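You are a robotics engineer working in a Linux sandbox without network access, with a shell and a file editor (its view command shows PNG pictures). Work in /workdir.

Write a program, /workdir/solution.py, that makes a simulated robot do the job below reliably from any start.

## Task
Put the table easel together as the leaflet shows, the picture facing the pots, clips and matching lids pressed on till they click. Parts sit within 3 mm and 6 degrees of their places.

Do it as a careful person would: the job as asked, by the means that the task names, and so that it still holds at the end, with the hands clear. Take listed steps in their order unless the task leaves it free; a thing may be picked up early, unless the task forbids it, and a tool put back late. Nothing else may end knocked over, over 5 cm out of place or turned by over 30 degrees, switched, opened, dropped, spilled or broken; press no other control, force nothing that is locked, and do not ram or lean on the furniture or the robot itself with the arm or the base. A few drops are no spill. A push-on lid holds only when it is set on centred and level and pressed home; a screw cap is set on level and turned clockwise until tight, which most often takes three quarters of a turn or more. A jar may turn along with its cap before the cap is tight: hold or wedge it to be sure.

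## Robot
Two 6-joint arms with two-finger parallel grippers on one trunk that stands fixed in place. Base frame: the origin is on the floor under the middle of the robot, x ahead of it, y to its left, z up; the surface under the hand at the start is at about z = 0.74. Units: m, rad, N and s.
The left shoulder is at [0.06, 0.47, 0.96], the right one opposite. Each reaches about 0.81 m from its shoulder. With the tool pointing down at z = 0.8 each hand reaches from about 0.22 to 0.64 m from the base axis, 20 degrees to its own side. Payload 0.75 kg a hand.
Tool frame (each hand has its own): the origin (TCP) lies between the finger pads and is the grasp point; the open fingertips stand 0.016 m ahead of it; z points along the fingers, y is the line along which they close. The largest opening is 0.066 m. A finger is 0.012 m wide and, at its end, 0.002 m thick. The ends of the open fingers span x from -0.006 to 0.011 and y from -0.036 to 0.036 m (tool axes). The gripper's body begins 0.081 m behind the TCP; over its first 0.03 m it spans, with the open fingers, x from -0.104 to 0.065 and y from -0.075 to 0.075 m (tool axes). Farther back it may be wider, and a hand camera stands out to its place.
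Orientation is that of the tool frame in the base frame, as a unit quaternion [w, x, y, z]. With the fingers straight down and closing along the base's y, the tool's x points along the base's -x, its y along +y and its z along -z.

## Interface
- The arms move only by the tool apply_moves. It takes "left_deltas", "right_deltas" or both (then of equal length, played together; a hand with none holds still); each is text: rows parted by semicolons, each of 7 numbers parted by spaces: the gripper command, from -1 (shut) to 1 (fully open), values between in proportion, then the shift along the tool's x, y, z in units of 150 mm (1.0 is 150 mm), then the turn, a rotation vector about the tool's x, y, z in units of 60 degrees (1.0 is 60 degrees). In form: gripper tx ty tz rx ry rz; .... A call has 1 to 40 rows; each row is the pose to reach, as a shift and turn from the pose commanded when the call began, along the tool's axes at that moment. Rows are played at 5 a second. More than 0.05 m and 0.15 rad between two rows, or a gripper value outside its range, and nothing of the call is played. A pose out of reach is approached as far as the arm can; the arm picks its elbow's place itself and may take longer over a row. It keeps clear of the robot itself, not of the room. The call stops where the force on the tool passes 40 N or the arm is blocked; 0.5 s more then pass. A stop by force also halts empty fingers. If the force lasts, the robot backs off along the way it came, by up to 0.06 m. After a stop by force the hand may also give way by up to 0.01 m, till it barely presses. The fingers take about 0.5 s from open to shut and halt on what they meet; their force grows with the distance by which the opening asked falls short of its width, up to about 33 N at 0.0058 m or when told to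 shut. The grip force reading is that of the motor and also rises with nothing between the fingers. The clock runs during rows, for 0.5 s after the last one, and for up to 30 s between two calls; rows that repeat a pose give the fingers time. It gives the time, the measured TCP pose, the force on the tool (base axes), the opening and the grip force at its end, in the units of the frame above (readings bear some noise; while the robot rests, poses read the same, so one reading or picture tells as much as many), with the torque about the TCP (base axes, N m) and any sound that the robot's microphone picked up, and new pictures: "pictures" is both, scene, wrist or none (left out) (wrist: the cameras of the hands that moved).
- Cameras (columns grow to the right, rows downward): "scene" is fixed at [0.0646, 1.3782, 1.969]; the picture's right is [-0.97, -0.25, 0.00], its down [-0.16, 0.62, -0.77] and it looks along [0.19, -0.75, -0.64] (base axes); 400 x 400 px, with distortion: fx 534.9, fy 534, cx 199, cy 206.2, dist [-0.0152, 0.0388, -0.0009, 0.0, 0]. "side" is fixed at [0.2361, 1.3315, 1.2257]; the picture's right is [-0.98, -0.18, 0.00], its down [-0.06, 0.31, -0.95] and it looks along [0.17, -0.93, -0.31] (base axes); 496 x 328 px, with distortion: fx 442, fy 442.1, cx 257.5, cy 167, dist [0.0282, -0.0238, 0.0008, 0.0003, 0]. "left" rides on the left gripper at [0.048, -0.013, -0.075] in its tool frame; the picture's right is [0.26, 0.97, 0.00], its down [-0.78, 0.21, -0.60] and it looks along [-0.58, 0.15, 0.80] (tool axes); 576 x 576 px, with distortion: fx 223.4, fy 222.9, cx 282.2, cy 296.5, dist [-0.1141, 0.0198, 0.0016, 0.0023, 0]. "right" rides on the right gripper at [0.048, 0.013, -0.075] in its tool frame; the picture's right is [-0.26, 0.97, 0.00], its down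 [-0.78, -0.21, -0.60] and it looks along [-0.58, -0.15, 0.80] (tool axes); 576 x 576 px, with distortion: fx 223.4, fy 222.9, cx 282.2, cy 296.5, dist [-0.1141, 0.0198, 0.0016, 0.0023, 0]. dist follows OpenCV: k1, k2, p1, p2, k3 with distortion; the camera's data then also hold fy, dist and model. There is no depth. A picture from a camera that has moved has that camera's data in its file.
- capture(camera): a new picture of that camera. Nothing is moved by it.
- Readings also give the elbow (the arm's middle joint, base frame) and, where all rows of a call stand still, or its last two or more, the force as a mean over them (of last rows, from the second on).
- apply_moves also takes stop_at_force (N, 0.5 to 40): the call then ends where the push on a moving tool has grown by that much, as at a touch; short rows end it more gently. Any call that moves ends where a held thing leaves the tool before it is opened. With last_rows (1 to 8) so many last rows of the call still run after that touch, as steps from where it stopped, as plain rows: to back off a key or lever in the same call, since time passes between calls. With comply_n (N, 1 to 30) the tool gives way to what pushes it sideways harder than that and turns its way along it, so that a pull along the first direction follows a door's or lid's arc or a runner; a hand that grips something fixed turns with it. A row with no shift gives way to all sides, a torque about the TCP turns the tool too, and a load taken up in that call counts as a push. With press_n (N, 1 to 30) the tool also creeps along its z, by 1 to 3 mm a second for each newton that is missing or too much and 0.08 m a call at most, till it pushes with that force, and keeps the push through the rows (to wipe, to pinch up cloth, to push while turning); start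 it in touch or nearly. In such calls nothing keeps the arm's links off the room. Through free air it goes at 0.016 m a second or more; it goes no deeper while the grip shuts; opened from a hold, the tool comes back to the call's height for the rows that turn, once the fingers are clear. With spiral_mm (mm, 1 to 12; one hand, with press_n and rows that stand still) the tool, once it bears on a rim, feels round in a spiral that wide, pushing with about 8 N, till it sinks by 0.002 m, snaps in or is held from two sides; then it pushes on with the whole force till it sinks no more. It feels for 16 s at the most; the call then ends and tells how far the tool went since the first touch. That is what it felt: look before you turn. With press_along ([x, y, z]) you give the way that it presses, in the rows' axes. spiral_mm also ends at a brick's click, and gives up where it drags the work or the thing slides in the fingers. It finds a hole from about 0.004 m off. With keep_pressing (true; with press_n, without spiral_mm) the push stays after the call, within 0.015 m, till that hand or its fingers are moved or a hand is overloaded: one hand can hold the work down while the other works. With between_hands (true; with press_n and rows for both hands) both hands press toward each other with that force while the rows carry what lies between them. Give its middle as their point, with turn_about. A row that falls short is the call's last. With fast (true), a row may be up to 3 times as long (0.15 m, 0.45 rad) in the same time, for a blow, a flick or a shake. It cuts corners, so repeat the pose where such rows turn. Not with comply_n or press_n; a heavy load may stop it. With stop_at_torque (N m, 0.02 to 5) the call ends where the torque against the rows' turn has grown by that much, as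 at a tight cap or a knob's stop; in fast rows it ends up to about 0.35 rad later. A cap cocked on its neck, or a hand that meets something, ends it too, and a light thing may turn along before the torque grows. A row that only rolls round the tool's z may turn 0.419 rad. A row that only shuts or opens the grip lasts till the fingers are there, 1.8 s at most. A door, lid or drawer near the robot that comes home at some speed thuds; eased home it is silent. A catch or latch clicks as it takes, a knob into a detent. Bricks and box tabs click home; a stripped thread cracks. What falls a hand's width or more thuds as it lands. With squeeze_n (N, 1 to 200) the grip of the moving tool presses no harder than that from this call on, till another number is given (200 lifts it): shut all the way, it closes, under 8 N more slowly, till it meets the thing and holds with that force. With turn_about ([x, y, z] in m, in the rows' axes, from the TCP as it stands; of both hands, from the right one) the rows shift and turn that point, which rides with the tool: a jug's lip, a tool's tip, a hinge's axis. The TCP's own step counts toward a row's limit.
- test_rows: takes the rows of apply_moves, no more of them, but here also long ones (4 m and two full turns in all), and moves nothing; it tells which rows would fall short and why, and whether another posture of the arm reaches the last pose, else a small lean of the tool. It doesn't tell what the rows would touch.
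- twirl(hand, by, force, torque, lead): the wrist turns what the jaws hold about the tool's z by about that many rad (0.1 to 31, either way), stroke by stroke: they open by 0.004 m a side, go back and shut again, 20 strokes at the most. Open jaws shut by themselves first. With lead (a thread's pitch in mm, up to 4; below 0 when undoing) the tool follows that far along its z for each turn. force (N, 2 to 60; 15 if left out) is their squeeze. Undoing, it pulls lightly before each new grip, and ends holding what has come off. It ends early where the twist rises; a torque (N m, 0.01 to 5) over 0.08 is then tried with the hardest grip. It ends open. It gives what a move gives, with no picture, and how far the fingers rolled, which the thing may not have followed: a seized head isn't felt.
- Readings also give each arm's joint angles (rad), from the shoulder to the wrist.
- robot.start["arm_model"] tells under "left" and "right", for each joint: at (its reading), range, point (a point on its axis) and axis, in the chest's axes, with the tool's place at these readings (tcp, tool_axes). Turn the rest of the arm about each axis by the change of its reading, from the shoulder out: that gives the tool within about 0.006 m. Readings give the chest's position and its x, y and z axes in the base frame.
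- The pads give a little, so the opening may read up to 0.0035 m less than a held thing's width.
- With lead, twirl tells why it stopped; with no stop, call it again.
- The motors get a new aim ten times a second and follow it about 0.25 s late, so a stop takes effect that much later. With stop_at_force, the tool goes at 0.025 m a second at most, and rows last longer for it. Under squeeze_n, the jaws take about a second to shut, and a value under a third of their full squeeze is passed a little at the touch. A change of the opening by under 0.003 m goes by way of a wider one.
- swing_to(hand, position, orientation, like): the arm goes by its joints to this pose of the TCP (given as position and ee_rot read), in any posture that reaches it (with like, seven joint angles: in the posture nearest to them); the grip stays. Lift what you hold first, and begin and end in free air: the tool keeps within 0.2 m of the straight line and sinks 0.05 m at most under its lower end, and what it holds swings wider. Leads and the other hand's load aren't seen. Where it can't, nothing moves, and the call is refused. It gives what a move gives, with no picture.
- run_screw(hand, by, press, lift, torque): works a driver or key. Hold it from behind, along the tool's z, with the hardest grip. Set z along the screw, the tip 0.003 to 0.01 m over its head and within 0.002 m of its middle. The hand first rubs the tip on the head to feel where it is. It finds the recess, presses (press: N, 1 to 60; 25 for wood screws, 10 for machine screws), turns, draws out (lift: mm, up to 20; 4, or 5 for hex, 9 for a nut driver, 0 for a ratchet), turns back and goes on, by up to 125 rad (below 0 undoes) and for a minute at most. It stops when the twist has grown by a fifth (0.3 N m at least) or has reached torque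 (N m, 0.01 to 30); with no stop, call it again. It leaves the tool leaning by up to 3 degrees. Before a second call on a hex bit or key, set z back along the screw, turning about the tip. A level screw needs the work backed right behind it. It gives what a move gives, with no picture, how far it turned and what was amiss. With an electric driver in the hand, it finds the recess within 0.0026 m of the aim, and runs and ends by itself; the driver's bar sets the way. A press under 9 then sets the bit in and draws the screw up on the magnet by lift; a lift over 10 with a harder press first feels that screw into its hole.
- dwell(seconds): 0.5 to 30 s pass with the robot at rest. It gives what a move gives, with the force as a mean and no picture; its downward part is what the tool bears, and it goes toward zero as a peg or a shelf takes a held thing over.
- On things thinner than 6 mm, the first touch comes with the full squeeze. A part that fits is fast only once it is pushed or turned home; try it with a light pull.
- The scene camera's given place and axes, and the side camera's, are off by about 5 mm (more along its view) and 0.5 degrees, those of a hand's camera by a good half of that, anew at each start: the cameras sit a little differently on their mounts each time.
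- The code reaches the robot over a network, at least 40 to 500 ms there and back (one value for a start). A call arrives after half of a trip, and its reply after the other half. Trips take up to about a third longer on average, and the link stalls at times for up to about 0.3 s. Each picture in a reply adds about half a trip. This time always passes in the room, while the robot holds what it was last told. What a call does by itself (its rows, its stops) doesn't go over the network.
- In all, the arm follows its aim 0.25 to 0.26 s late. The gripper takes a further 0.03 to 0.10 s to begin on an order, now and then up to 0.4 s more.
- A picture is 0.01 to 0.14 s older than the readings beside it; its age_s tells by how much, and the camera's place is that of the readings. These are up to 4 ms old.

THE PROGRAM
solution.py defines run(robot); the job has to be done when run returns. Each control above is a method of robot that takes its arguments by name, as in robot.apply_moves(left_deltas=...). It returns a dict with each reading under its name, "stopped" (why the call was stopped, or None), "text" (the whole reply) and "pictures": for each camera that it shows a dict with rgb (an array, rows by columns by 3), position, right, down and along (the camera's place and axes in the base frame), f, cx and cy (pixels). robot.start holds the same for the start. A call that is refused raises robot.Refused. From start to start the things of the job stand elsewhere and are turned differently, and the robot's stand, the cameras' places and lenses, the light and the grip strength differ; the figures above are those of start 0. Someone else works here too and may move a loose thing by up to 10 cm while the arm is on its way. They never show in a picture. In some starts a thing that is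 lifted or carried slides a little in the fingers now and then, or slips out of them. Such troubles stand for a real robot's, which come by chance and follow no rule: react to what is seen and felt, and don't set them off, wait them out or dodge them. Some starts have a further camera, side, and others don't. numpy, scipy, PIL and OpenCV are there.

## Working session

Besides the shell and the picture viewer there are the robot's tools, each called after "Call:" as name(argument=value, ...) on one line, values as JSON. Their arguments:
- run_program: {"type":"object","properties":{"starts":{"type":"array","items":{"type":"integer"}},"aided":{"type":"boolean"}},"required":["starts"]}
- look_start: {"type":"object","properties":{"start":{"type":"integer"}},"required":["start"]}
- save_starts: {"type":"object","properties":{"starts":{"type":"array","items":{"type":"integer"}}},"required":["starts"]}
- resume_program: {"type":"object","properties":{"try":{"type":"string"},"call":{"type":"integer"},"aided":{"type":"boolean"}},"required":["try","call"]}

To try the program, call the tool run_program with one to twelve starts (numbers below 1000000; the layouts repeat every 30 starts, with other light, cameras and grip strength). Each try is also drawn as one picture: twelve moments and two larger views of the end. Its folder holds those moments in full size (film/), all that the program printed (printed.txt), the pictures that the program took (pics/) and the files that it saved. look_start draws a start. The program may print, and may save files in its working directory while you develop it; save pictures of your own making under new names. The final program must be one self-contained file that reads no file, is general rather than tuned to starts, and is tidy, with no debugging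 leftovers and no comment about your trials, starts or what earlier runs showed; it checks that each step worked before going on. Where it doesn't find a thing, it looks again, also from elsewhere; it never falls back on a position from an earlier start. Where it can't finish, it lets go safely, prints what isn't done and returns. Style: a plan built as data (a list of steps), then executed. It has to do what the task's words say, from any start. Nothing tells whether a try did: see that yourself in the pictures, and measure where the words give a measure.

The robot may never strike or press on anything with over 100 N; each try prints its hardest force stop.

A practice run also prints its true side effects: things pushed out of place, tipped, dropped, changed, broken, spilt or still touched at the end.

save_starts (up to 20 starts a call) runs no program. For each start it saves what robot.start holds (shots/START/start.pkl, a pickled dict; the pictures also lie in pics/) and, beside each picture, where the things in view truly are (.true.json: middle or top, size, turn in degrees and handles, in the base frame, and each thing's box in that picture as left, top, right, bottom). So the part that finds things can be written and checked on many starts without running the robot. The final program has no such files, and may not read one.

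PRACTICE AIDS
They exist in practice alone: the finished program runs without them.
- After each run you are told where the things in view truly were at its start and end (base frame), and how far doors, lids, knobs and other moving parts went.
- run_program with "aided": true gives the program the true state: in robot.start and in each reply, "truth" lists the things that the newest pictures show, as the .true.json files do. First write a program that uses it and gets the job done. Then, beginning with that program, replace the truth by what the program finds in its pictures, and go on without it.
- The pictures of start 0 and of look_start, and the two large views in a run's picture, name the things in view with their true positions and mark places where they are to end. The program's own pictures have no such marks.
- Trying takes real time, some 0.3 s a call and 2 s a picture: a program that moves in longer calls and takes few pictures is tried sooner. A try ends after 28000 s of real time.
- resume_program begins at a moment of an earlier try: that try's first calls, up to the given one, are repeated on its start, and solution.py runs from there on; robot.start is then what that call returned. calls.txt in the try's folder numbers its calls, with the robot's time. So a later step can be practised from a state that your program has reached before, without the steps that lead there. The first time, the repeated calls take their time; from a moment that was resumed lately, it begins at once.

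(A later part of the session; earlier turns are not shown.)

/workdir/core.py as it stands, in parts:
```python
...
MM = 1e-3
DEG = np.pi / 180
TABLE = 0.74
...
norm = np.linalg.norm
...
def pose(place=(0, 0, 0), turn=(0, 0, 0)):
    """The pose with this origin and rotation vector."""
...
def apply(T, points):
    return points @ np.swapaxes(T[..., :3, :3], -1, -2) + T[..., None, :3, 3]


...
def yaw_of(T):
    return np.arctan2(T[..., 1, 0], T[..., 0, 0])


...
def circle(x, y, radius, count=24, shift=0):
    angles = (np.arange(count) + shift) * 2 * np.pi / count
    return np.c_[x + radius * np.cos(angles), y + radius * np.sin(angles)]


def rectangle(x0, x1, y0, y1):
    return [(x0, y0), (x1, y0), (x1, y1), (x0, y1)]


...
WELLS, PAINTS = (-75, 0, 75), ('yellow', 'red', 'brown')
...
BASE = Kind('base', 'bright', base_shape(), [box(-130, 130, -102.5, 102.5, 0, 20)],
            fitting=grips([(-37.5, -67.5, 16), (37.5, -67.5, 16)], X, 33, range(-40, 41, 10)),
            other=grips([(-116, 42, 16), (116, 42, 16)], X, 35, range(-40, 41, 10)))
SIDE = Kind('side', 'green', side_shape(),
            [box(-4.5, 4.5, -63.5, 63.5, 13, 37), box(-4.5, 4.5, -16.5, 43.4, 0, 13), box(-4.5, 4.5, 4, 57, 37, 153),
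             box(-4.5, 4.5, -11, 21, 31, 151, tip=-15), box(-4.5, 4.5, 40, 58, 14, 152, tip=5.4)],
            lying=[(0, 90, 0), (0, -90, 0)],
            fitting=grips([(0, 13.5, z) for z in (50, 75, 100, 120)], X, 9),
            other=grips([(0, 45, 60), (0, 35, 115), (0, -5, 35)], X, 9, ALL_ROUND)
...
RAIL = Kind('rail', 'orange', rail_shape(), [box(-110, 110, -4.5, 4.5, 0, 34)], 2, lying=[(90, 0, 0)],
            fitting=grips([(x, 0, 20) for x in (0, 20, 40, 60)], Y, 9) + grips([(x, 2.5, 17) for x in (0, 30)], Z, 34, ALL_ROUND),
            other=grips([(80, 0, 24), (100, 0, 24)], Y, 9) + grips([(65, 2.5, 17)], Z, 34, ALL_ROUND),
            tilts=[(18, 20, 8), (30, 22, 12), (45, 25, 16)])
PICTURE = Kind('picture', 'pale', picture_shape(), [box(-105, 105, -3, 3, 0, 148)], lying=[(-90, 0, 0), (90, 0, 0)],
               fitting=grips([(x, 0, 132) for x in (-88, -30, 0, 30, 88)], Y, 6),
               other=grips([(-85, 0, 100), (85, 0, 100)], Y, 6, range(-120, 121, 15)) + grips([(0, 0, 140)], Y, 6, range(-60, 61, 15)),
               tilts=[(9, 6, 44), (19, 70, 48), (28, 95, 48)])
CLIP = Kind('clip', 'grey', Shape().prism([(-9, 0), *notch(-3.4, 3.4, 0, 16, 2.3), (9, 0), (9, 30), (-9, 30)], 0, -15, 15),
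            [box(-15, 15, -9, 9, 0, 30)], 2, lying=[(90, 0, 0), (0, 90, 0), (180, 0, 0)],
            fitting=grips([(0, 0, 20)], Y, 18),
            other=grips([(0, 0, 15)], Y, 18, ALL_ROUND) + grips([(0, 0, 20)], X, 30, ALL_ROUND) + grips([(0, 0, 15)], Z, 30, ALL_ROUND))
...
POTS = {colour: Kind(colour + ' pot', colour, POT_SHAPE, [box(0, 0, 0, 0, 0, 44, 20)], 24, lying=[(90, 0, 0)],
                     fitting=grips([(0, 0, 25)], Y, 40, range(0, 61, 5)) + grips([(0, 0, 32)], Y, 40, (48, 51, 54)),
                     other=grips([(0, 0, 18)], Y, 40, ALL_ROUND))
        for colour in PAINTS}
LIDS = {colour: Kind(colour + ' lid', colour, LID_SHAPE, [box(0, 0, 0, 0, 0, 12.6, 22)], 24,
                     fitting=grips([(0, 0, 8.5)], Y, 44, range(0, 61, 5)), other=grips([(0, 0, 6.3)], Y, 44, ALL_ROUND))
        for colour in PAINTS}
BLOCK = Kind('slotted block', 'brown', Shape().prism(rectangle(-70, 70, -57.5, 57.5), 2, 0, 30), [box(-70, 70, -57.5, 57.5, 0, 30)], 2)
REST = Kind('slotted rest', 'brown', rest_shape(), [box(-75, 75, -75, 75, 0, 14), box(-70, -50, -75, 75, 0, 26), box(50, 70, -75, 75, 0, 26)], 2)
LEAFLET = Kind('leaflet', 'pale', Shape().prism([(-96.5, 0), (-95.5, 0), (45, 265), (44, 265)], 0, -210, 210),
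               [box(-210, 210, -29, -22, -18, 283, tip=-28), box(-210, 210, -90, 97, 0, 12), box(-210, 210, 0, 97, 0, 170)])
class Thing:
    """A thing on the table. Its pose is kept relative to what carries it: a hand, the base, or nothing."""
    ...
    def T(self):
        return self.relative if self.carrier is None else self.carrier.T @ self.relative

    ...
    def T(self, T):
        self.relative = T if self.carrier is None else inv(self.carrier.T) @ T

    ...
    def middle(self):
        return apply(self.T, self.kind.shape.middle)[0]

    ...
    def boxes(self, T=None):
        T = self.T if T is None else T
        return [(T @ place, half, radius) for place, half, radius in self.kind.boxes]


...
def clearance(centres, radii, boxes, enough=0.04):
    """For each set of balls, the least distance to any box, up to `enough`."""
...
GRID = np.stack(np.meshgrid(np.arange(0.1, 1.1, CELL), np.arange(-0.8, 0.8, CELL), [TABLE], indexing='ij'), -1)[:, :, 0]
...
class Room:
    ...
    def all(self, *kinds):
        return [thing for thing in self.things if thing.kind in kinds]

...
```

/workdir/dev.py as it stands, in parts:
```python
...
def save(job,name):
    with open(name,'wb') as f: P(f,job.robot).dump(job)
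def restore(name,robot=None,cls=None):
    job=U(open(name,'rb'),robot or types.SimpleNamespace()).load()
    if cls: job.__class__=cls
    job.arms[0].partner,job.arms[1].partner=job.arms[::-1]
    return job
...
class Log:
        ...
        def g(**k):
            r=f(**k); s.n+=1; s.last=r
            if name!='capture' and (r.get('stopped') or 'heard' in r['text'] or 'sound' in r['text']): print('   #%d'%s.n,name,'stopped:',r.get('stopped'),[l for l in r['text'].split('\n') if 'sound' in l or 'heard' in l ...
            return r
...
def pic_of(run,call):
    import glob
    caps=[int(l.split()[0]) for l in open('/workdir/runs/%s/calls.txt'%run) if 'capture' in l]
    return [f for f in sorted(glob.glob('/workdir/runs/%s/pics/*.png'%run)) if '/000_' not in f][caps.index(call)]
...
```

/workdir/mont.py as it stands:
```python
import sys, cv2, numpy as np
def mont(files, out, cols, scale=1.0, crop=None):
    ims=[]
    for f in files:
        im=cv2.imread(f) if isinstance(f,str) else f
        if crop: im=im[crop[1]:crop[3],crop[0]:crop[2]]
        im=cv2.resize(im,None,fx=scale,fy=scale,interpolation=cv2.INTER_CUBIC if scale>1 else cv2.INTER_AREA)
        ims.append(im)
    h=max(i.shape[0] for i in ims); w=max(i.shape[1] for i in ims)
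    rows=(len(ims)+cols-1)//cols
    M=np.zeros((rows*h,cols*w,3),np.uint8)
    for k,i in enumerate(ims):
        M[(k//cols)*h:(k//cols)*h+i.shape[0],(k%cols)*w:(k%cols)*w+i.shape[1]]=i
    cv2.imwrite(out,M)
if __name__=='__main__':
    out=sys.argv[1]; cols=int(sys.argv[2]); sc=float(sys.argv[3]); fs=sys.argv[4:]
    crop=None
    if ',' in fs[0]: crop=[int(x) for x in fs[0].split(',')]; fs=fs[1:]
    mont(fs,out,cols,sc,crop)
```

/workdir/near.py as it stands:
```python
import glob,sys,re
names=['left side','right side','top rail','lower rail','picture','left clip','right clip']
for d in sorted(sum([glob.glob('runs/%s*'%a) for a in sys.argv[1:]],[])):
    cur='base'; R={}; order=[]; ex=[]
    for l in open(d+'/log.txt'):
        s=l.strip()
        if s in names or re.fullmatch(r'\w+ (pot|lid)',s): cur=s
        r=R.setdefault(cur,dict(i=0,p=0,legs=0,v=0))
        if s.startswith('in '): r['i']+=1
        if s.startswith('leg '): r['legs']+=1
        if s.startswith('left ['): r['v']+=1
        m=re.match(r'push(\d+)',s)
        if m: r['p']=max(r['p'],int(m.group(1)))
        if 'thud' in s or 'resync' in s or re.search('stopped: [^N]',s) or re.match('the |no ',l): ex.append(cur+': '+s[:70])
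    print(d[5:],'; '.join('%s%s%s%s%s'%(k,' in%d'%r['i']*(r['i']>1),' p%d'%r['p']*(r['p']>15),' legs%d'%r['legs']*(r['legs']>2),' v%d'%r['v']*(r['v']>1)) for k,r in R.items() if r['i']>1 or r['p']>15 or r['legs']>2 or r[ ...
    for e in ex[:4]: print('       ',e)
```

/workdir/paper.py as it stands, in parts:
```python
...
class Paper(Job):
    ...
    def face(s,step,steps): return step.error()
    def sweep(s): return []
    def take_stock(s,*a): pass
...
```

```bash
cd /workdir && export OMP_NUM_THREADS=1 OPENBLAS_NUM_THREADS=1 && cat > t17.py <<'E'
from dev import *
S=[restore(f'scenes/{n}.pkl',cls=Job) for n in range(30)]
small=[RAIL,CLIP,*POTS.values(),*LIDS.values()]
def gap(a,b):
    return clearance((apply(a.T,a.kind.skin)*[1,1,0]+Z*(TABLE+.006))[None],0,b.boxes(),.3)[0]
import collections
G=collections.defaultdict(list)
nm=lambda t:t.kind.name.split()[-1]
for s in S:
    ts=[t for t in s.things if t.kind not in(SIDE,PICTURE) and not(t.kind is RAIL and t.T[2,3]>TABLE+.008)]
    for a in ts:
        for b in ts:
            if a is not b and a.kind is not LEAFLET: G[nm(a),nm(b)].append(gap(a,b))
for k in sorted(G): print(k,(np.sort(G[k])[:5]*1e3).round())
for n,s in enumerate(S):
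    f=lambda t:'%.2f %.2f %4.0f'%(*t.T[:2,3],yaw_of(t.T)/DEG)
    print(n,'base',f(s.base),'| block',f(s.all(BLOCK)[0]),'| rest',f(s.all(REST)[0]),'| leaf',f(s.all(LEAFLET)[0]),'| front %.2f'%min(t.middle[0] for t in s.things),[('slot' if t.T[2,3]>TABLE+.008 else 'up' if t.T[2,2]>.9 else 'flat') for t in s.all(RAIL)])
E
python3 t17.py; time python3 paper.py 3 | tail -30
```

```text
('base', 'block') [20. 23. 24. 24. 27.]
('base', 'clip') [18. 28. 35. 35. 36.]
('base', 'leaflet') [31. 31. 31. 31. 31.]
('base', 'lid') [23. 24. 25. 25. 25.]
('base', 'pot') [24. 24. 26. 26. 28.]
('base', 'rail') [19. 20. 27. 33. 33.]
('base', 'rest') [32. 34. 37. 49. 52.]
('block', 'base') [20. 23. 23. 24. 27.]
('block', 'clip') [223. 252. 279. 283. 287.]
('block', 'leaflet') [22. 31. 34. 40. 42.]
('block', 'lid') [32. 36. 38. 39. 43.]
('block', 'pot') [21. 37. 42. 42. 43.]
('block', 'rail') [175. 190. 194. 200. 232.]
('block', 'rest') [300. 300. 300. 300. 300.]
('clip', 'base') [18. 28. 35. 35. 36.]
('clip', 'block') [223. 252. 279. 283. 287.]
('clip', 'clip') [21. 21. 36. 36. 42.]
('clip', 'leaflet') [ 79.  80.  82. 106. 126.]
('clip', 'lid') [ 24.  47.  69.  99. 103.]
('clip', 'pot') [20. 51. 69. 72. 73.]
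('clip', 'rail') [21. 27. 28. 29. 30.]
('clip', 'rest') [19. 19. 20. 20. 29.]
('lid', 'base') [23. 24. 25. 25. 25.]
('lid', 'block') [32. 36. 38. 39. 43.]
('lid', 'clip') [ 24.  47.  69.  99. 103.]
('lid', 'leaflet') [ 57. 100. 135. 136. 202.]
('lid', 'lid') [31. 31. 34. 34. 38.]
('lid', 'pot') [25. 30. 35. 35. 37.]
('lid', 'rail') [ 4. 40. 45. 51. 73.]
('lid', 'rest') [184. 187. 201. 204. 209.]
('pot', 'base') [24. 24. 26. 26. 28.]
('pot', 'block') [21. 37. 42. 42. 43.]
('pot', 'clip') [20. 51. 69. 72. 73.]
('pot', 'leaflet') [31. 31. 31. 31. 31.]
('pot', 'lid') [25. 30. 35. 35. 37.]
('pot', 'pot') [28. 28. 29. 29. 33.]
('pot', 'rail') [ 33.  33.  57.  84. 118.]
('pot', 'rest') [193. 215. 237. 240. 250.]
('rail', 'base') [19. 20. 27. 32. 33.]
('rail', 'block') [175. 190. 194. 200. 232.]
('rail', 'clip') [21. 27. 29. 29. 30.]
('rail', 'leaflet') [36. 46. 50. 54. 54.]
('rail', 'lid') [ 3. 40. 44. 51. 73.]
('rail', 'pot') [ 33.  33.  57.  84. 118.]
('rail', 'rail') [15. 15. 19. 19. 23.]
('rail', 'rest') [-6.  1.  5.  8. 13.]
('rest', 'base') [32. 34. 37. 49. 52.]
('rest', 'block') [300. 300. 300. 300. 300.]
('rest', 'clip') [19. 19. 20. 20. 29.]
('rest', 'leaflet') [31. 42. 51. 65. 81.]
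('rest', 'lid') [184. 186. 201. 204. 209.]
('rest', 'pot') [193. 215. 237. 240. 250.]
('rest', 'rail') [ 1.  1.  6.  8. 13.]
0 base 0.44 0.04  -92 | block 0.52 -0.24  -89 | rest 0.46 0.33  -73 | leaf 0.78 0.04  -99 | front 0.22 ['up', 'up']
1 base 0.51 0.13   -7 | block 0.69 -0.14  -83 | rest 0.52 0.43  -90 | leaf 0.89 0.00  -90 | front 0.34 ['slot', 'slot']
2 base 0.60 -0.04 -101 | block 0.59 -0.30  -72 | rest 0.62 0.28  -77 | leaf 0.89 0.03  -94 | front 0.36 ['up', 'flat']
3 base 0.55 -0.07  169 | block 0.46 -0.43  -80 | rest 0.48 0.21 -112 | leaf 0.83 0.00  -90 | front 0.31 ['up', 'slot']
4 base 0.52 0.04    3 | block 0.49 -0.28  -93 | rest 0.47 0.30  -88 | leaf 0.79 0.00  -90 | front 0.25 ['up', 'slot']
5 base 0.37 0.07 -102 | block 0.45 -0.24  -89 | rest 0.46 0.35  -75 | leaf 0.77 0.09  -95 | front 0.24 ['up', 'up']
6 base 0.53 -0.00 -180 | block 0.48 -0.26 -114 | rest 0.56 0.26 -107 | leaf 0.79 0.00  -90 | front 0.32 ['up', 'slot']
7 base 0.57 -0.00  179 | block 0.51 -0.29  -86 | rest 0.59 0.28 -111 | leaf 0.84 -0.03  -93 | front 0.30 ['up', 'up']
8 base 0.50 -0.02  -94 | block 0.52 -0.29 -116 | rest 0.48 0.32  -77 | leaf 0.81 0.00  -90 | front 0.30 ['up', 'slot']
9 base 0.49 0.07  -92 | block 0.51 -0.23  -89 | rest 0.44 0.36  -91 | leaf 0.77 0.06  -81 | front 0.26 ['up', 'up']
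10 base 0.52 0.08  176 | block 0.59 -0.21  -87 | rest 0.53 0.38 -104 | leaf 0.84 0.00  -90 | front 0.30 ['up', 'up']
11 base 0.53 0.07   24 | block 0.49 -0.19 -103 | rest 0.58 0.38 -110 | leaf 0.82 0.00  -90 | front 0.32 ['up', 'up']
12 base 0.52 -0.00    1 | block 0.42 -0.22  -57 | rest 0.47 0.31  -95 | leaf 0.78 0.00  -90 | front 0.28 ['up', 'slot']
13 base 0.47 -0.10  -89 | block 0.54 -0.34  -65 | rest 0.46 0.15  -80 | leaf 0.80 -0.14  -91 | front 0.25 ['up', 'up']
14 base 0.57 -0.03  -97 | block 0.65 -0.29  -73 | rest 0.51 0.25  -69 | leaf 0.82 0.00  -90 | front 0.33 ['up', 'slot']
15 base 0.44 -0.10  -90 | block 0.54 -0.41 -110 | rest 0.54 0.22  -63 | leaf 0.77 0.00  -90 | front 0.24 ['up', 'slot']
16 base 0.45 -0.07  -89 | block 0.52 -0.31 -111 | rest 0.52 0.27  -88 | leaf 0.82 0.00  -90 | front 0.28 ['up', 'up']
17 base 0.44 0.00  -90 | block 0.58 -0.30  -77 | rest 0.42 0.25  -77 | leaf 0.82 0.10  -94 | front 0.26 ['up', 'slot']
18 base 0.57 -0.02   97 | block 0.66 -0.26  -96 | rest 0.65 0.26  -59 | leaf 0.87 -0.03  -92 | front 0.34 ['up', 'up']
19 base 0.48 -0.02   83 | block 0.56 -0.35  -77 | rest 0.60 0.24  -89 | leaf 0.81 -0.07  -87 | front 0.31 ['up', 'up']
20 base 0.57 0.13  178 | block 0.59 -0.22  -90 | rest 0.54 0.45 -109 | leaf 0.83 0.00  -90 | front 0.30 ['up', 'up']
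21 base 0.57 0.05   -2 | block 0.62 -0.17 -115 | rest 0.55 0.33  -76 | leaf 0.85 0.06  -85 | front 0.32 ['slot', 'up']
22 base 0.48 0.10   22 | block 0.48 -0.15  -79 | rest 0.55 0.39 -118 | leaf 0.80 0.00  -90 | front 0.26 ['up', 'slot']
23 base 0.42 0.10  173 | block 0.50 -0.26  -90 | rest 0.44 0.36  -66 | leaf 0.85 0.00  -90 | front 0.26 ['up', 'up']
24 base 0.47 -0.05 -169 | block 0.46 -0.34  -88 | rest 0.47 0.21  -89 | leaf 0.74 0.00  -90 | front 0.26 ['up', 'up']
25 base 0.46 0.06  -83 | block 0.55 -0.28 -102 | rest 0.52 0.36 -100 | leaf 0.74 0.00  -90 | front 0.24 ['up', 'slot']
26 base 0.43 -0.09  -93 | block 0.54 -0.39  -83 | rest 0.50 0.23  -92 | leaf 0.80 -0.07  -98 | front 0.27 ['flat', 'slot']
27 base 0.50 -0.02  170 | block 0.42 -0.35 -121 | rest 0.50 0.24  -97 | leaf 0.79 0.00  -90 | front 0.26 ['up', 'slot']
28 base 0.41 -0.05  -97 | block 0.44 -0.29  -81 | rest 0.44 0.31  -92 | leaf 0.68 -0.13  -99 | front 0.21 ['up', 'up']
29 base 0.52 -0.14    1 | block 0.51 -0.34  -93 | rest 0.39 0.22 -100 | leaf 0.80 -0.10  -91 | front 0.26 ['up', 'up']
  leg clip [0.32 0.05 0.74] right [ 0.  0. 20.] lean 0 variant 0 [ 0.41 -0.17  0.91] True None
  width 0.017
    left [0. 0. 0. 0. 0. 0.] [0. 0. 0. 0. 0. 0.] [1]
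yellow pot
  leg yellow pot [ 0.31 -0.35  0.74] right [ 0.  0. 25.] lean 5 variant 12 [ 0.29 -0.05  0.75] True None
  width 0.039
    left [0. 0. 0. 0. 0. 0.] [1]
red pot
  leg red pot [ 0.53 -0.27  0.74] right [ 0.  0. 25.] lean 0 variant 13 [ 0.3  -0.12  0.75] True None
  width 0.039
    left [0. 0. 0. 0. 0. 0.] [1]
brown pot
  leg brown pot [ 0.39 -0.29  0.74] right [ 0.  0. 25.] lean 5 variant 17 [ 0.31 -0.2   0.75] True None
  width 0.039
    left [0. 0. 0. 0. 0. 0.] [1]
yellow lid
  leg yellow lid [ 0.6  -0.3   0.74] right [0. 0. 8.] lean 0 variant 22 [ 0.29 -0.05  0.78] True None
  width 0.043
    left [0. 0. 0. 0. 0. 0.] [0. 0. 0. 0. 0. 0.] [1]
red lid
  leg red lid [ 0.33 -0.5   0.74] right [0. 0. 8.] lean 0 variant 12 [ 0.3  -0.12  0.78] True None
  width 0.043
    left [0. 0. 0. 0. 0. 0.] [0. 0. 0. 0. 0. 0.] [1]
brown lid
  leg brown lid [ 0.59 -0.45  0.74] right [0. 0. 8.] lean 0 variant 0 [ 0.31 -0.2   0.78] True None
  width 0.043
    left [0. 0. 0. 0. 0. 0.] [0. 0. 0. 0. 0. 0.] [1]
  push right 0.02469846310392954 0.9396926207859079
  pushed [-1.66534346e-13  1.93185165e+00 -5.17638090e-01]
##### 3 not done ['left side', 'right side', 'top rail', 'lower rail', 'picture', 'left clip', 'right clip', 'yellow lid', 'red lid', 'brown lid'] 31s
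real	0m31.488s
user	0m31.016s
sys	0m0.339s
```

```bash
cd /workdir && export OMP_NUM_THREADS=1 OPENBLAS_NUM_THREADS=1 && cat > synth.py <<'E'
"""made-up layouts for planning tests, mixed from the known ones"""
from dev import *
import sys
load=lambda n:restore(f'scenes/{n}.pkl',cls=Job)
S=[load(n) for n in range(30)]
def gap(a,b): return clearance((apply(a.T,a.kind.skin)*[1,1,0]+Z*(TABLE+.006))[None],0,b.boxes(),.3)[0]
front=lambda s:min(apply(t.T,t.kind.skin)[:,0].min() for t in s.things)
def group(s,t): return [t]+[o for o in s.things if o is not t and o.kind in(SIDE,PICTURE,RAIL) and o.T[2,3]>TABLE+.008 and o.T[2,2]>.9 and norm((o.middle-t.middle)[:2])<.1]
for seed in range(int(sys.argv[1]),int(sys.argv[2])):
    r=np.random.default_rng(seed)
    while True:
        n=r.integers(30); j=load(n); f0=front(S[n]); y0=S[n].base.T[1,3]; xl=S[n].all(LEAFLET)[0].T[0,3]
        def take(pick,turn,placed,tries=200):
            for _ in range(tries):
                s=S[r.integers(30)]; g=pick(s)
                if not g: continue
                c=g[0].middle*[1,1,0]; sc=(xl-f0)/(s.all(LEAFLET)[0].T[0,3]-front(s))
                to=np.array([f0+(c[0]-front(s))*sc,c[1]-s.base.T[1,3]+y0,0])+r.normal(size=3)*[.015,.015,0]
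                M=pose(to,Z*r.uniform(-turn,turn)*DEG)@pose(-c); g=[Thing(t.kind,M@t.T) for t in g]
                P=np.vstack([apply(t.T,t.kind.skin) for t in g])
                if P[:,0].min()>f0-.005 and abs(P[:,1]).max()<.57 and all(gap(a,b)>.02 and(b.kind is LEAFLET or gap(b,a)>.02) for a in g for b in placed): return g
            raise Trouble
        try:
            P=j.all(LEAFLET); P+=take(lambda s:[s.base],8,P); j.base=P[-1]
            P+=take(lambda s:group(s,s.all(BLOCK)[0]),12,P); P+=take(lambda s:group(s,s.all(REST)[0]),12,P)
            while sum(t.kind is RAIL for t in P)<2: P+=take(lambda s:[t for t in r.permutation(s.all(RAIL)) if t.T[2,3]<TABLE+.008][:1],25,P)
            for k in [CLIP,CLIP,*POTS.values(),*LIDS.values()]: P+=take(lambda s:list(r.permutation(s.all(k)))[:1],180,P)
        except Trouble: continue
        if len(P)==17: break
    j.things=P; j.table=(GRID[...,0]>f0-.03)&(abs(GRID[...,1])<.62); save(j,f'scenes/{seed}.pkl')
E
time python3 synth.py 100 220; sed -i "s/    def sweep(s): return \[\]/    def sweep(s): return []\n    def peer(s,*a,**k): return super().peer(*a,**k) if ROUTES else s.arms[0]/" paper.py
cat > lay.py <<'E'
from dev import *
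import sys
from mont import mont
col={'leaflet':(200,200,200),'base':(150,220,240),'side':(0,160,0),'rail':(0,120,255),'picture':(255,0,255),'slotted':(40,60,90),'clip':(0,0,0),'yellow':(0,200,220),'red':(0,0,255),'brown':(40,70,120)}
def lay(j,label,k=1):
    im=np.full((260*k,320*k,3),255,np.uint8); P=lambda p:(np.c_[160-p[:,1]*260,260-p[:,0]*260]*k).astype(np.int32)
    im[tuple(P(GRID[j.table]).clip(0,[320*k-1,260*k-1]).T[::-1])]=(255,235,220)
    for t in sorted(j.things,key=lambda t:apply(t.T,t.kind.skin)[:,2].max()*(t.kind is not LEAFLET)):
        h=cv2.convexHull(P(apply(t.T,t.kind.shape.points))); c=col[t.kind.name.split()[0]]
        cv2.polylines(im,[h],True,c) if 'lid' in t.kind.name else cv2.fillConvexPoly(im,h,c)
        if t.kind is BASE:
            for p in P(apply(t.T,np.array([(x,-67.5,0) for x in WELLS])*MM)): cv2.circle(im,tuple(p.tolist()),5*k,(0,0,200))
    for a in j.arms: cv2.circle(im,tuple(P(a.shoulder[None])[0].tolist()),5,(0,0,0))
    cv2.putText(im,label,(100*k,250*k),0,.6,(0,0,0),2); cv2.rectangle(im,(0,0),(320*k-1,260*k-1),(0,0,0)); return im
if __name__=='__main__':
    A=sys.argv[1:]; mont([lay(restore(f'scenes/{n}.pkl' if n.isdigit() else n,cls=Job),n[-14:],1+(len(A)<7)) for n in A],'v/a.png',4 if len(A)>6 else 2)
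E
python3 lay.py 0 3 7 14 100 101 102 103 104 105 106 107
```

```text
real	0m5.157s
user	0m5.089s
sys	0m0.052s
```

View /workdir/v/a.png

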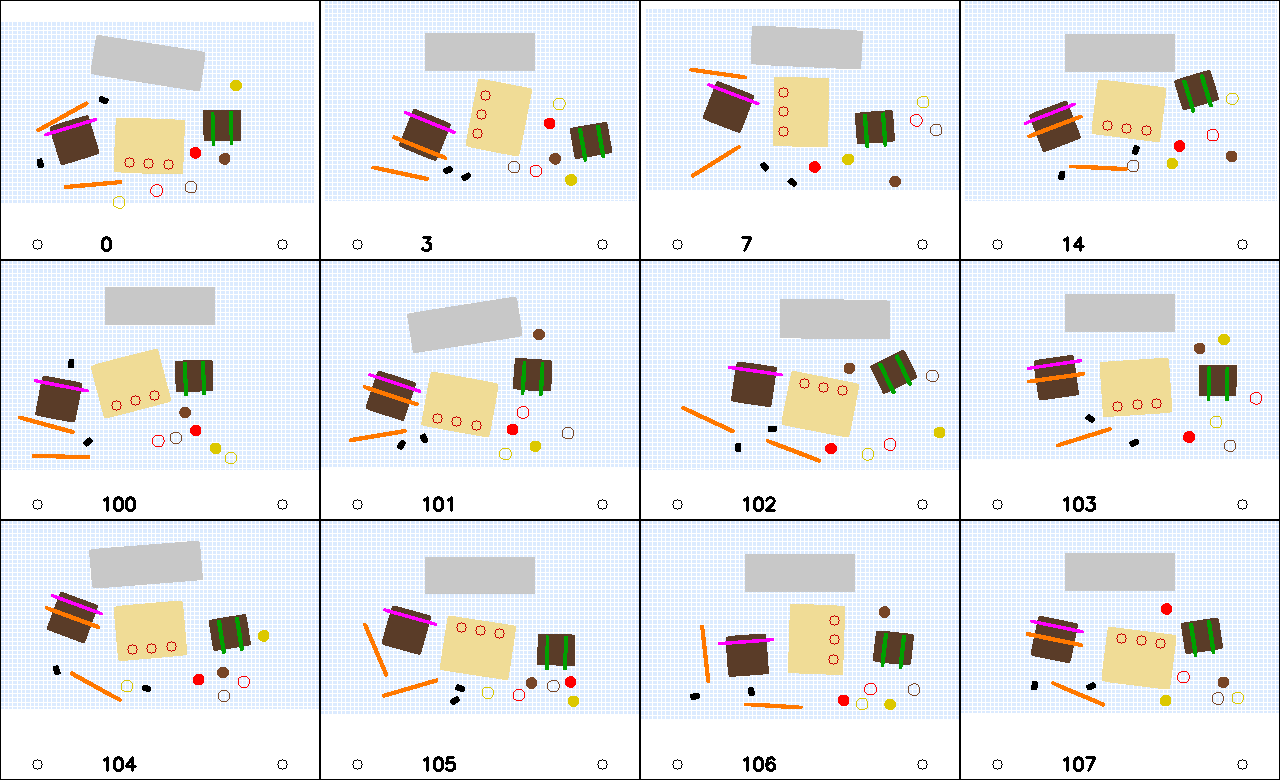

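```bash
cd /workdir && export OMP_NUM_THREADS=1 OPENBLAS_NUM_THREADS=1; mkdir -p pl && (seq 100 159 | xargs -P2 -I{} sh -c 'python3 paper.py {} > pl/{}.txt 2>&1') ; grep -h '#####' pl/*.txt | grep -v '\[\]'; grep -c '^the \|^no ' pl/*.txt | grep -v ':0'
```

```text
Still running in the background as job /tmp/bash_jobs.1000/5f0b06679214 (pid 12873).
```

```bash
cd /workdir && grep -l 'side does not go in' runs/*/log.txt; python3 near.py 04 05 | grep -o '^[0-9_start]* .*side in[0-9]*' | cut -c1-120
```

```text
runs/044_start20/log.txt
runs/052_start50/log.txtTraceback (most recent call last):
  File "/workdir/near.py", line 5, in <module>
    for l in open(d+'/log.txt'):
             ~~~~^^^^^^^^^^^^^^
FileNotFoundError: [Errno 2] No such file or directory: 'runs/040_start40/log.txt'
```

```bash
cd /workdir && sed -i "s/^    cur='base'/    if not glob.glob(d+'\/log.txt'): continue\n    cur='base'/" near.py; python3 near.py 04 05 | grep 'side in' | cut -c1-110; sed -n '/^left side/,/^top rail/p' runs/052_start50/log.txt | cut -c1-170 | head -90
```

```text
044_start17 right side in2; yellow lid in2
044_start20 left side in5
045_start31 right side in2
051_start33 right side in2
051_start37 right side in2; top rail in3
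052_start42 right side in2; yellow pot in2
052_start50 left side in5 legs3
054_start9 right side in2
055_start0 right side in2; top rail v3; picture v3; left clip in4 p20 v3
055_start15 right side in3; top rail v2; picture in4 legs4 v12
left side
  leg side [ 0.58 -0.19  0.76] right [  0.  14. 120.] lean 50 variant 0 [0.37 0.17 0.75] True None
  #72 confirm side True [ -1.9  -0.8   0.4 |  0.1   1.6  -0.2]
  #74 confirm side True [  0.6   0.2  -0.3 |  0.0  -0.0   0.0]
  width 0.0083
    look   [[-3.4, 8.2, 24.1], [-3.4, 8.2, 25.3]] [ 1.3 -0.1 -0. ] [-11.4 -25.6  -1.6] [0.89 0.81]
    line   [[-5.3, -2.5, 21.6], [-5.4, -2.5, 21.1]] [-0.6  5.   0.1] [14.6 28.9 -4.5] []
    close  [[-5.4, 1.0, 22.7], [-5.3, 1.0, 23.0]] [ 0.3  5.  -0.1] [ 8.2 17.2  1.2] []
    close  [[-5.7, -1.2, 16.5], [-5.7, -1.2, 16.1]] [-0.4  5.1  0. ] [-14.2 -23.9   0.6] []
    in     [[0.6, 4.6, 13.8], [0.6, 4.6, 14.7]] [ 1.   0.1 -0. ] [ 5.7 10.4 12.6] []
    look   [[-0.7, 1.2, 14.5], [-1.1, 1.2, 14.0]] [-0.6  1.1  0.4] [ 5.7 10.4 12.6] [0.91 0.76]
    look   [[-0.4, 2.1, 24.2], [-0.8, 2.1, 23.5]] [-0.8  0.7  0.4] [-1.4 -0.6 -9.4] [0.89 0.77]
    line   [[4.3, 0.3, 22.9], [4.2, 0.3, 22.5]] [-0.4 -4.9  0.1] [12.4 31.2 -4.5] []
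    close  [[4.6, 0.4, 22.0], [4.4, 0.4, 21.9]] [-0.1 -5.   0.2] [11.5 28.3 -2.4] []
    close  [[5.3, -0.5, 18.4], [5.5, -0.5, 18.3]] [-0.1 -5.  -0.2] [ 1.7  1.8 -4.6] []
    in     [[1.9, 4.9, 14.0], [1.9, 4.9, 15.0]] [ 1.1 -0.2  0.1] [ 1.5  4.7 12.4] []
    look   [[4.8, 2.2, 14.8], [5.1, 2.2, 14.2]] [-0.7 -1.2 -0.3] [ 1.5  4.7 12.4] [0.91 0.77]
    look   [[3.9, 2.1, 23.8], [4.3, 2.1, 22.9]] [-0.9 -1.  -0.3] [ 0.4 -1.1 -9.6] [0.9  0.78]
    line   [[-4.9, -0.2, 21.3], [-4.8, -0.2, 21.0]] [-0.4  5.1 -0.1] [14.  29.6 -4.6] []
    close  [[-3.7, 1.3, 21.1], [-3.5, 1.3, 21.2]] [ 0.1  4.9 -0.1] [13.3 24.3 -2.5] []
    close  [[-4.5, 0.8, 18.5], [-4.3, 0.8, 18.6]] [ 0.2  4.9 -0.3] [14.5 25.1 -4.1] []
    in     [[-0.1, 6.0, 14.1], [-0.0, 5.9, 15.2]] [ 1.3  0.4 -0.1] [ 6.   9.8 12.7] []
    look   [[-1.2, 1.1, 15.2], [-1.7, 1.1, 14.1]] [-1.2  1.4  0.5] [ 6.   9.8 12.7] [0.9  0.76]
    look   [[-2.0, 4.0, 25.8], [-2.6, 3.9, 24.9]] [-0.9  1.3  0.6] [-2.5 -2.7 -8.1] [0.9 0.8]
    line   [[4.9, 0.0, 23.8], [4.8, 0.0, 23.6]] [-0.2 -4.9  0.2] [11.  29.3 -6. ] []
    close  [[5.7, 0.2, 22.9], [5.7, 0.2, 23.0]] [ 0.1 -5.   0. ] [ 8.8 19.5 -3.1] []
    close  [[3.5, 1.2, 20.8], [3.7, 1.2, 21.2]] [ 0.4 -5.2 -0.2] [1.4 2.3 4.3] []
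    in     [[0.3, 5.1, 13.5], [0.1, 5.1, 14.7]] [ 1.3 -0.3  0.2] [-2.8 -2.8 11.5] []
    look   [[3.1, 1.0, 14.8], [3.5, 1.0, 13.9]] [-1.  -1.4 -0.4] [-2.8 -2.8 11.5] [0.91 0.79]
the left side does not go in
left side
  leg side [0.37 0.17 0.77] right [  0.  14. 120.] lean 50 variant 0 [ 0.42 -0.12  0.96] False (7, np.int64(0))
  #125 confirm side True [ -0.8  -0.9   1.2 | -0.2  -0.7   0.8]
  #127 confirm side True [ -0.2   0.3   0.2 |  0.0  -0.0  -0.1]
  width 0.0083
  leg side [ 0.42 -0.12  0.96] left [ 0. 14. 50.] lean 60 variant 0 [0.37 0.17 0.75] True None
    look   [[-1.0, 1.0, 30.2], [-0.7, 1.0, 30.6]] [ 0.4  0.1 -0.3] [ 11.   -4.7 -10.8] [0.9  0.86]
    line   [[-3.1, 0.7, 26.9], [-3.2, 0.7, 27.0]] [0.2 4.6 0.1] [-12.5   4.7   4.5] []
    close  [[-2.9, 0.2, 22.2], [-3.0, 0.2, 22.2]] [-0.1  5.   0.1] [0.5 0.8 3.7] []
    close  [[-3.8, 0.2, 17.0], [-3.9, 0.2, 17.1]] [0.  5.  0.2] [2.8 0.  4. ] []
    in     [[1.7, 1.6, 5.1], [1.4, 1.6, 5.6]] [ 0.5 -0.4  0.3] [11.3 -4.5 -7.7] []
    look   [[-0.3, 0.4, 4.9], [-0.3, 0.4, 4.0]] [-1.1 -0.1  0. ] [11.3 -4.5 -7.7] [0.89 0.85]
    down   [[1.3, 0.5, 1.0], [1.5, 0.5, 1.1]] [ 0.1 -0.4 -0.2] [-6.6  3.1  7.9] []
    push5  [[1.7, 0.6, 1.0], [1.7, 0.6, 1.1]] [ 0.1 -0.4  0. ] [-4.6  3.6 11. ] []
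    ease   [[1.5, 0.1, 1.1], [1.2, 0.1, 1.0]] [-0.1 -0.4  0.3] [ 6.9 -1.8  5.1] []
    left [ 0.2  0.   0.1 -0.  -0.   0.2] [np.float64(0.92)]
right side
  leg side [ 0.58 -0.26  0.76] right [  0.  14. 100.] lean 60 variant 0 [0.53 0.1  0.75] True None
  #153 confirm side True [ -0.2   0.6   0.4 |  0.2  -0.2   0.2]
  #155 confirm side True [ -0.3   0.1   0.2 | -0.1   0.6  -0.1]
  width 0.0083
    look   [[-2.1, -0.3, 28.4], [-2.3, -0.3, 27.7]] [-0.8 -0.   0.2] [-19.  -17.3   4.4] [0.91 0.87]
    line   [[-6.0, -0.1, 23.8], [-5.9, -0.1, 23.7]] [-0.2  5.  -0. ] [-20.4 -17.    4.2] []
    close  [[-6.3, 0.1, 24.1], [-6.6, 0.1, 24.0]] [-0.1  5.2  0.4] [-4.3 -2.7  4.6] []
    close  [[-4.4, -0.7, 13.8], [-4.4, -0.7, 13.7]] [-0.1  4.8 -0.1] [0.  0.1 3.5] []
    in     [[0.1, -2.4, 0.4], [0.2, -2.4, -0.1]] [-0.5  0.2 -0.1] [19.9 17.2 -8.9] []
    look   [[0.0, -0.2, 0.9], [0.2, -0.2, 0.8]] [-0.  -0.2 -0.2] [19.9 17.2 -8.9] [0.92 0.88]
    down   [[0.6, 0.9, 0.2], [0.6, 0.9, 0.4]] [ 0.3 -0.1  0. ] [-8.1 -7.8  9.7] []
    ease   [[0.3, 0.6, 0.2], [0.9, 0.6, 0.2]] [ 0.   0.4 -0.6] [-5.8 -6.9  2.1] []
    left [-0.   0.5  0.5  0.  -0.1 -0. ] [np.float64(0.92)]
top rail
```

```bash
cd /workdir && cat /tmp/bash_jobs.1000/5f0b06679214/stdout; grep -h '^the \|^no ' pl/*.txt | sort | uniq -c
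```

```text
##### 157 not done ['lower rail', 'picture', 'left clip', 'right clip', 'yellow pot', 'red pot', 'brown pot', 'yellow lid', 'red lid', 'brown lid'] 53s
pl/157.txt:9
      9 no hand can bring the rail there
```

```bash
cd /workdir && export OMP_NUM_THREADS=1 OPENBLAS_NUM_THREADS=1; head -40 pl/157.txt | grep -v width | cut -c1-160; ls runs/056_start16 runs/056_start21 | grep trouble | head -20; python3 lay.py 157 stuck/157.pkl $(ls runs/056_start16/*trouble* | sed -n 3p) $(ls runs/056_start21/*trouble* | sed -n 3p); (seq 160 219 | xargs -P2 -I{} sh -c 'python3 paper.py {} > pl/{}.txt 2>&1') > /dev/null 2>&1 &
```

```text
===== 157
  base [0.6  0.13] 176 -> [0.44 0.03] -44 ['red pot', 'brown lid']
  leg red pot [ 0.5  -0.04  0.74] right [ 0.  0. 18.] lean 15 variant 12 [ 0.33 -0.11  0.74] True None
  leg brown lid [0.38 0.09 0.74] left [0. 0. 8.] lean 0 variant 22 [0.42 0.55 0.74] True None
  slide left True 25 of 29
  base [0.44 0.07] -64 -> [0.44 0.05] -44 []
  slide left True 5 of 5
  base [0.44 0.05] -44 -> [0.44 0.05] -44 []
left side
  leg side [ 0.62 -0.08  0.76] right [ 0. 14. 50.] lean 40 variant 0 [0.39 0.13 0.75] True None
    left [0. 0. 0. 0. 0. 0.] [1]
right side
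  leg side [ 0.65 -0.14  0.76] right [ 0. 14. 50.] lean 40 variant 0 [0.52 0.   0.75] True None
    left [0. 0. 0. 0. 0. 0.] [1]
top rail
  leg rail [0.57 0.4  0.75] left [80.  0. 24.] lean 30 variant 1 [0.46 0.33 0.74] False None
  leg rail [0.46 0.33 0.74] left [ 0.  0. 20.] lean 20 variant 0 [0.48 0.09 0.88] True None
    left [0. 0. 0. 0. 0. 0.] [0. 0. 0. 0. 0. 0.] [0. 0. 0. 0. 0. 0.] [1]
lower rail
no hand can bring the rail there
lower rail
no hand can bring the rail there
  base [0.44 0.05] -44 -> [0.44 0.05] -44 []
lower rail
no hand can bring the rail there
  base [0.44 0.05] -44 -> [0.44 0.05] -44 []
lower rail
no hand can bring the rail there
lower rail
no hand can bring the rail there
  base [0.44 0.05] -44 -> [0.44 0.05] -44 []
lower rail
ck_055_trouble.pkl
ck_164_trouble.pkl
ck_172_trouble.pkl
ck_173_trouble.pkl
ck_179_trouble.pkl
ck_180_trouble.pkl
ck_186_trouble.pkl
ck_187_trouble.pkl
ck_044_trouble.pkl
ck_138_trouble.pkl
ck_146_trouble.pkl
ck_152_trouble.pkl
ck_153_trouble.pkl
ck_159_trouble.pkl
ck_160_trouble.pkl
```

View /workdir/v/a.png

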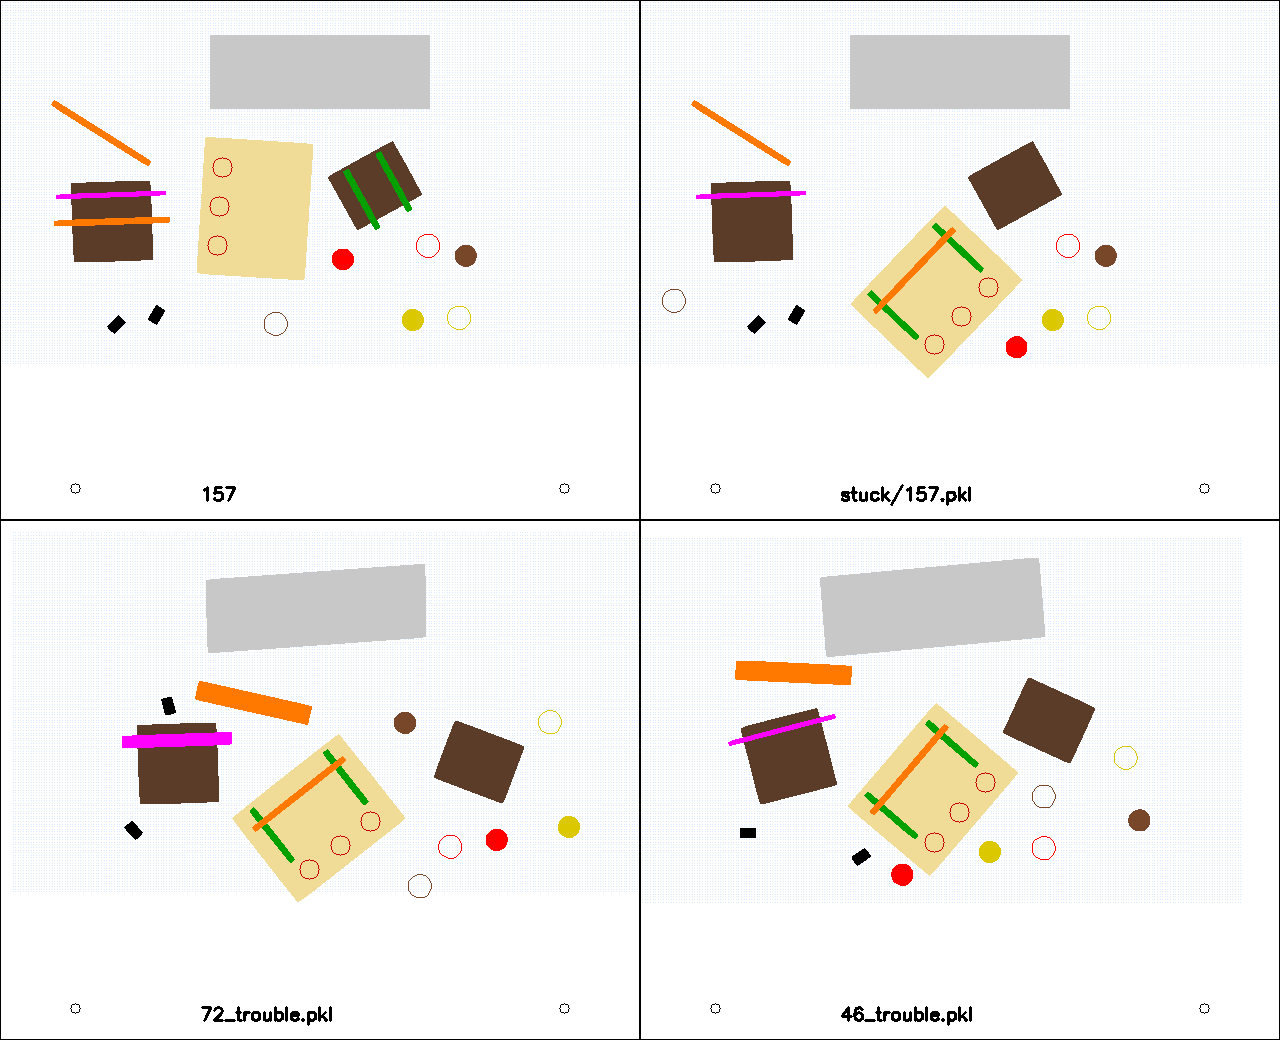

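```bash
cd /workdir && export OMP_NUM_THREADS=1 OPENBLAS_NUM_THREADS=1; for d in runs/055*; do echo $d; grep '^the \|^no \|END\|leg' $d/log.txt | uniq -c | cut -c1-150 | head -8; ls $d | grep trouble | head -3 | tr '\n' ' '; echo; done
```

```text
runs/055_start0
      1   leg side [ 0.5  -0.19  0.76] right [ 0. 14. 75.] lean 60 variant 0 [0.4  0.16 0.75] True None
      1 no DROP side [ 0.48 -0.1   0.91]
      1 the right arm was held up
      1 the side has slipped out
      1   leg side [ 0.51 -0.26  0.76] right [  0.  14. 100.] lean 60 variant 0 [0.4  0.16 0.75] True None
      1 the side is nowhere to be seen
      3 no hand can bring the side there
      1   leg side [0.4  0.16 0.75] right [  0.  14. 120.] lean 50 variant 0 [0.51 0.01 0.75] True None
ck_055_trouble.pkl ck_124_trouble.pkl ck_133_trouble.pkl 
runs/055_start12
      1   leg rail [0.32 0.13 0.74] left [ 0.  0. 20.] lean 0 variant 1 [0.32 0.29 0.74] True None
      1   leg red lid [ 0.29 -0.06  0.74] right [0. 0. 8.] lean 0 variant 15 [ 0.55 -0.51  0.74] True None
      1   leg side [ 0.4  -0.2   0.76] right [ 0. 14. 75.] lean 20 variant 0 [0.27 0.04 0.75] True None
      1 no DROP side [ 0.39 -0.15  0.9 ]
      1 the right arm was held up
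      1 the side has slipped out
      1   leg side [ 0.43 -0.26  0.76] right [ 0. 13. 50.] lean 30 variant 0 [0.27 0.04 0.75] True None
      1   leg side [ 0.43 -0.26  0.76] right [  0.  13. 100.] lean 30 variant 0 [0.45 0.01 0.75] True None
ck_085_trouble.pkl ck_132_trouble.pkl ck_265_trouble.pkl 
runs/055_start15
      1   leg side [ 0.55 -0.37  0.76] right [ 0. 14. 50.] lean 40 variant 0 [0.46 0.03 0.75] True None
      1 no DROP side [ 0.52 -0.12  0.91]
      1 the right arm was held up
      1 the side has slipped out
      1   leg side [ 0.52 -0.44  0.76] right [ 0. 14. 75.] lean 40 variant 0 [0.46 0.03 0.75] True None
      1   leg side [ 0.52 -0.43  0.76] right [ 0. 13. 50.] lean 30 variant 0 [ 0.49 -0.15  0.75] True None
      1 the side is not in its place
      1   leg side [0.47 0.02 0.75] right [ 0. 14. 50.] lean 40 variant 0 [ 0.49 -0.15  0.75] True None
ck_054_trouble.pkl ck_089_trouble.pkl ck_259_trouble.pkl 
runs/055_start19
      1   leg clip [0.33 0.09 0.74] left [ 0.  0. 20.] lean 0 variant 0 [0.38 0.19 0.74] True None
      1   leg side [ 0.55 -0.32  0.76] right [ 0. 14. 75.] lean 20 variant 0 [0.35 0.04 0.75] True None
      1 no DROP side [ 0.58 -0.27  0.93]
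      1 the right arm was held up
      1 the side has slipped out
      1   leg side [ 0.56 -0.38  0.76] right [ 0. 14. 75.] lean 20 variant 0 [0.35 0.04 0.75] True None
      3 no hand can bring the side there
      1   leg red pot [ 0.64 -0.11  0.74] right [ 0.  0. 25.] lean 30 variant 14 [ 0.64 -0.5   0.74] True None
ck_080_trouble.pkl ck_112_trouble.pkl ck_121_trouble.pkl 
runs/055_start4
      1   leg side [ 0.47 -0.25  0.76] right [ 0. 14. 50.] lean 40 variant 0 [0.39 0.11 0.75] True None
      1 no DROP side [ 0.46 -0.03  0.92]
      1 the right arm was held up
      1   leg side [ 0.45 -0.02  0.92] right [ 0. 14. 50.] lean 40 variant 0 [0.39 0.11 0.75] True None
      1 the base or the left side cannot be made out
      1   leg side [0.41 0.12 0.91] right [ 0. 14. 50.] lean 40 variant 0 [0.39 0.11 0.75] True None
      1 the base or the left side cannot be made out
      1   leg side [0.4  0.13 0.91] right [ 0. 14. 50.] lean 40 variant 0 [0.39 0.11 0.75] True None
ck_054_trouble.pkl ck_067_trouble.pkl ck_087_trouble.pkl 
```

```bash
cd /workdir && export OMP_NUM_THREADS=1 OPENBLAS_NUM_THREADS=1; cat > t17.py <<'E'
from dev import *
from mont import mont
import glob
ims=[]
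for s,c in ((0,55),(12,85),(15,54),(19,80)):
    caps=[int(l.split()[0]) for l in open('runs/055_start%d/calls.txt'%s) if 'capture' in l]
    cs=[k for k in caps if k>c][:3]
    ims+=[cv2.resize(cv2.imread(pic_of('055_start%d'%s,k)),(420,420)) for k in cs]
mont(ims,'v/a.png',3)
E
python3 t17.py
```

```text
(no output)
```

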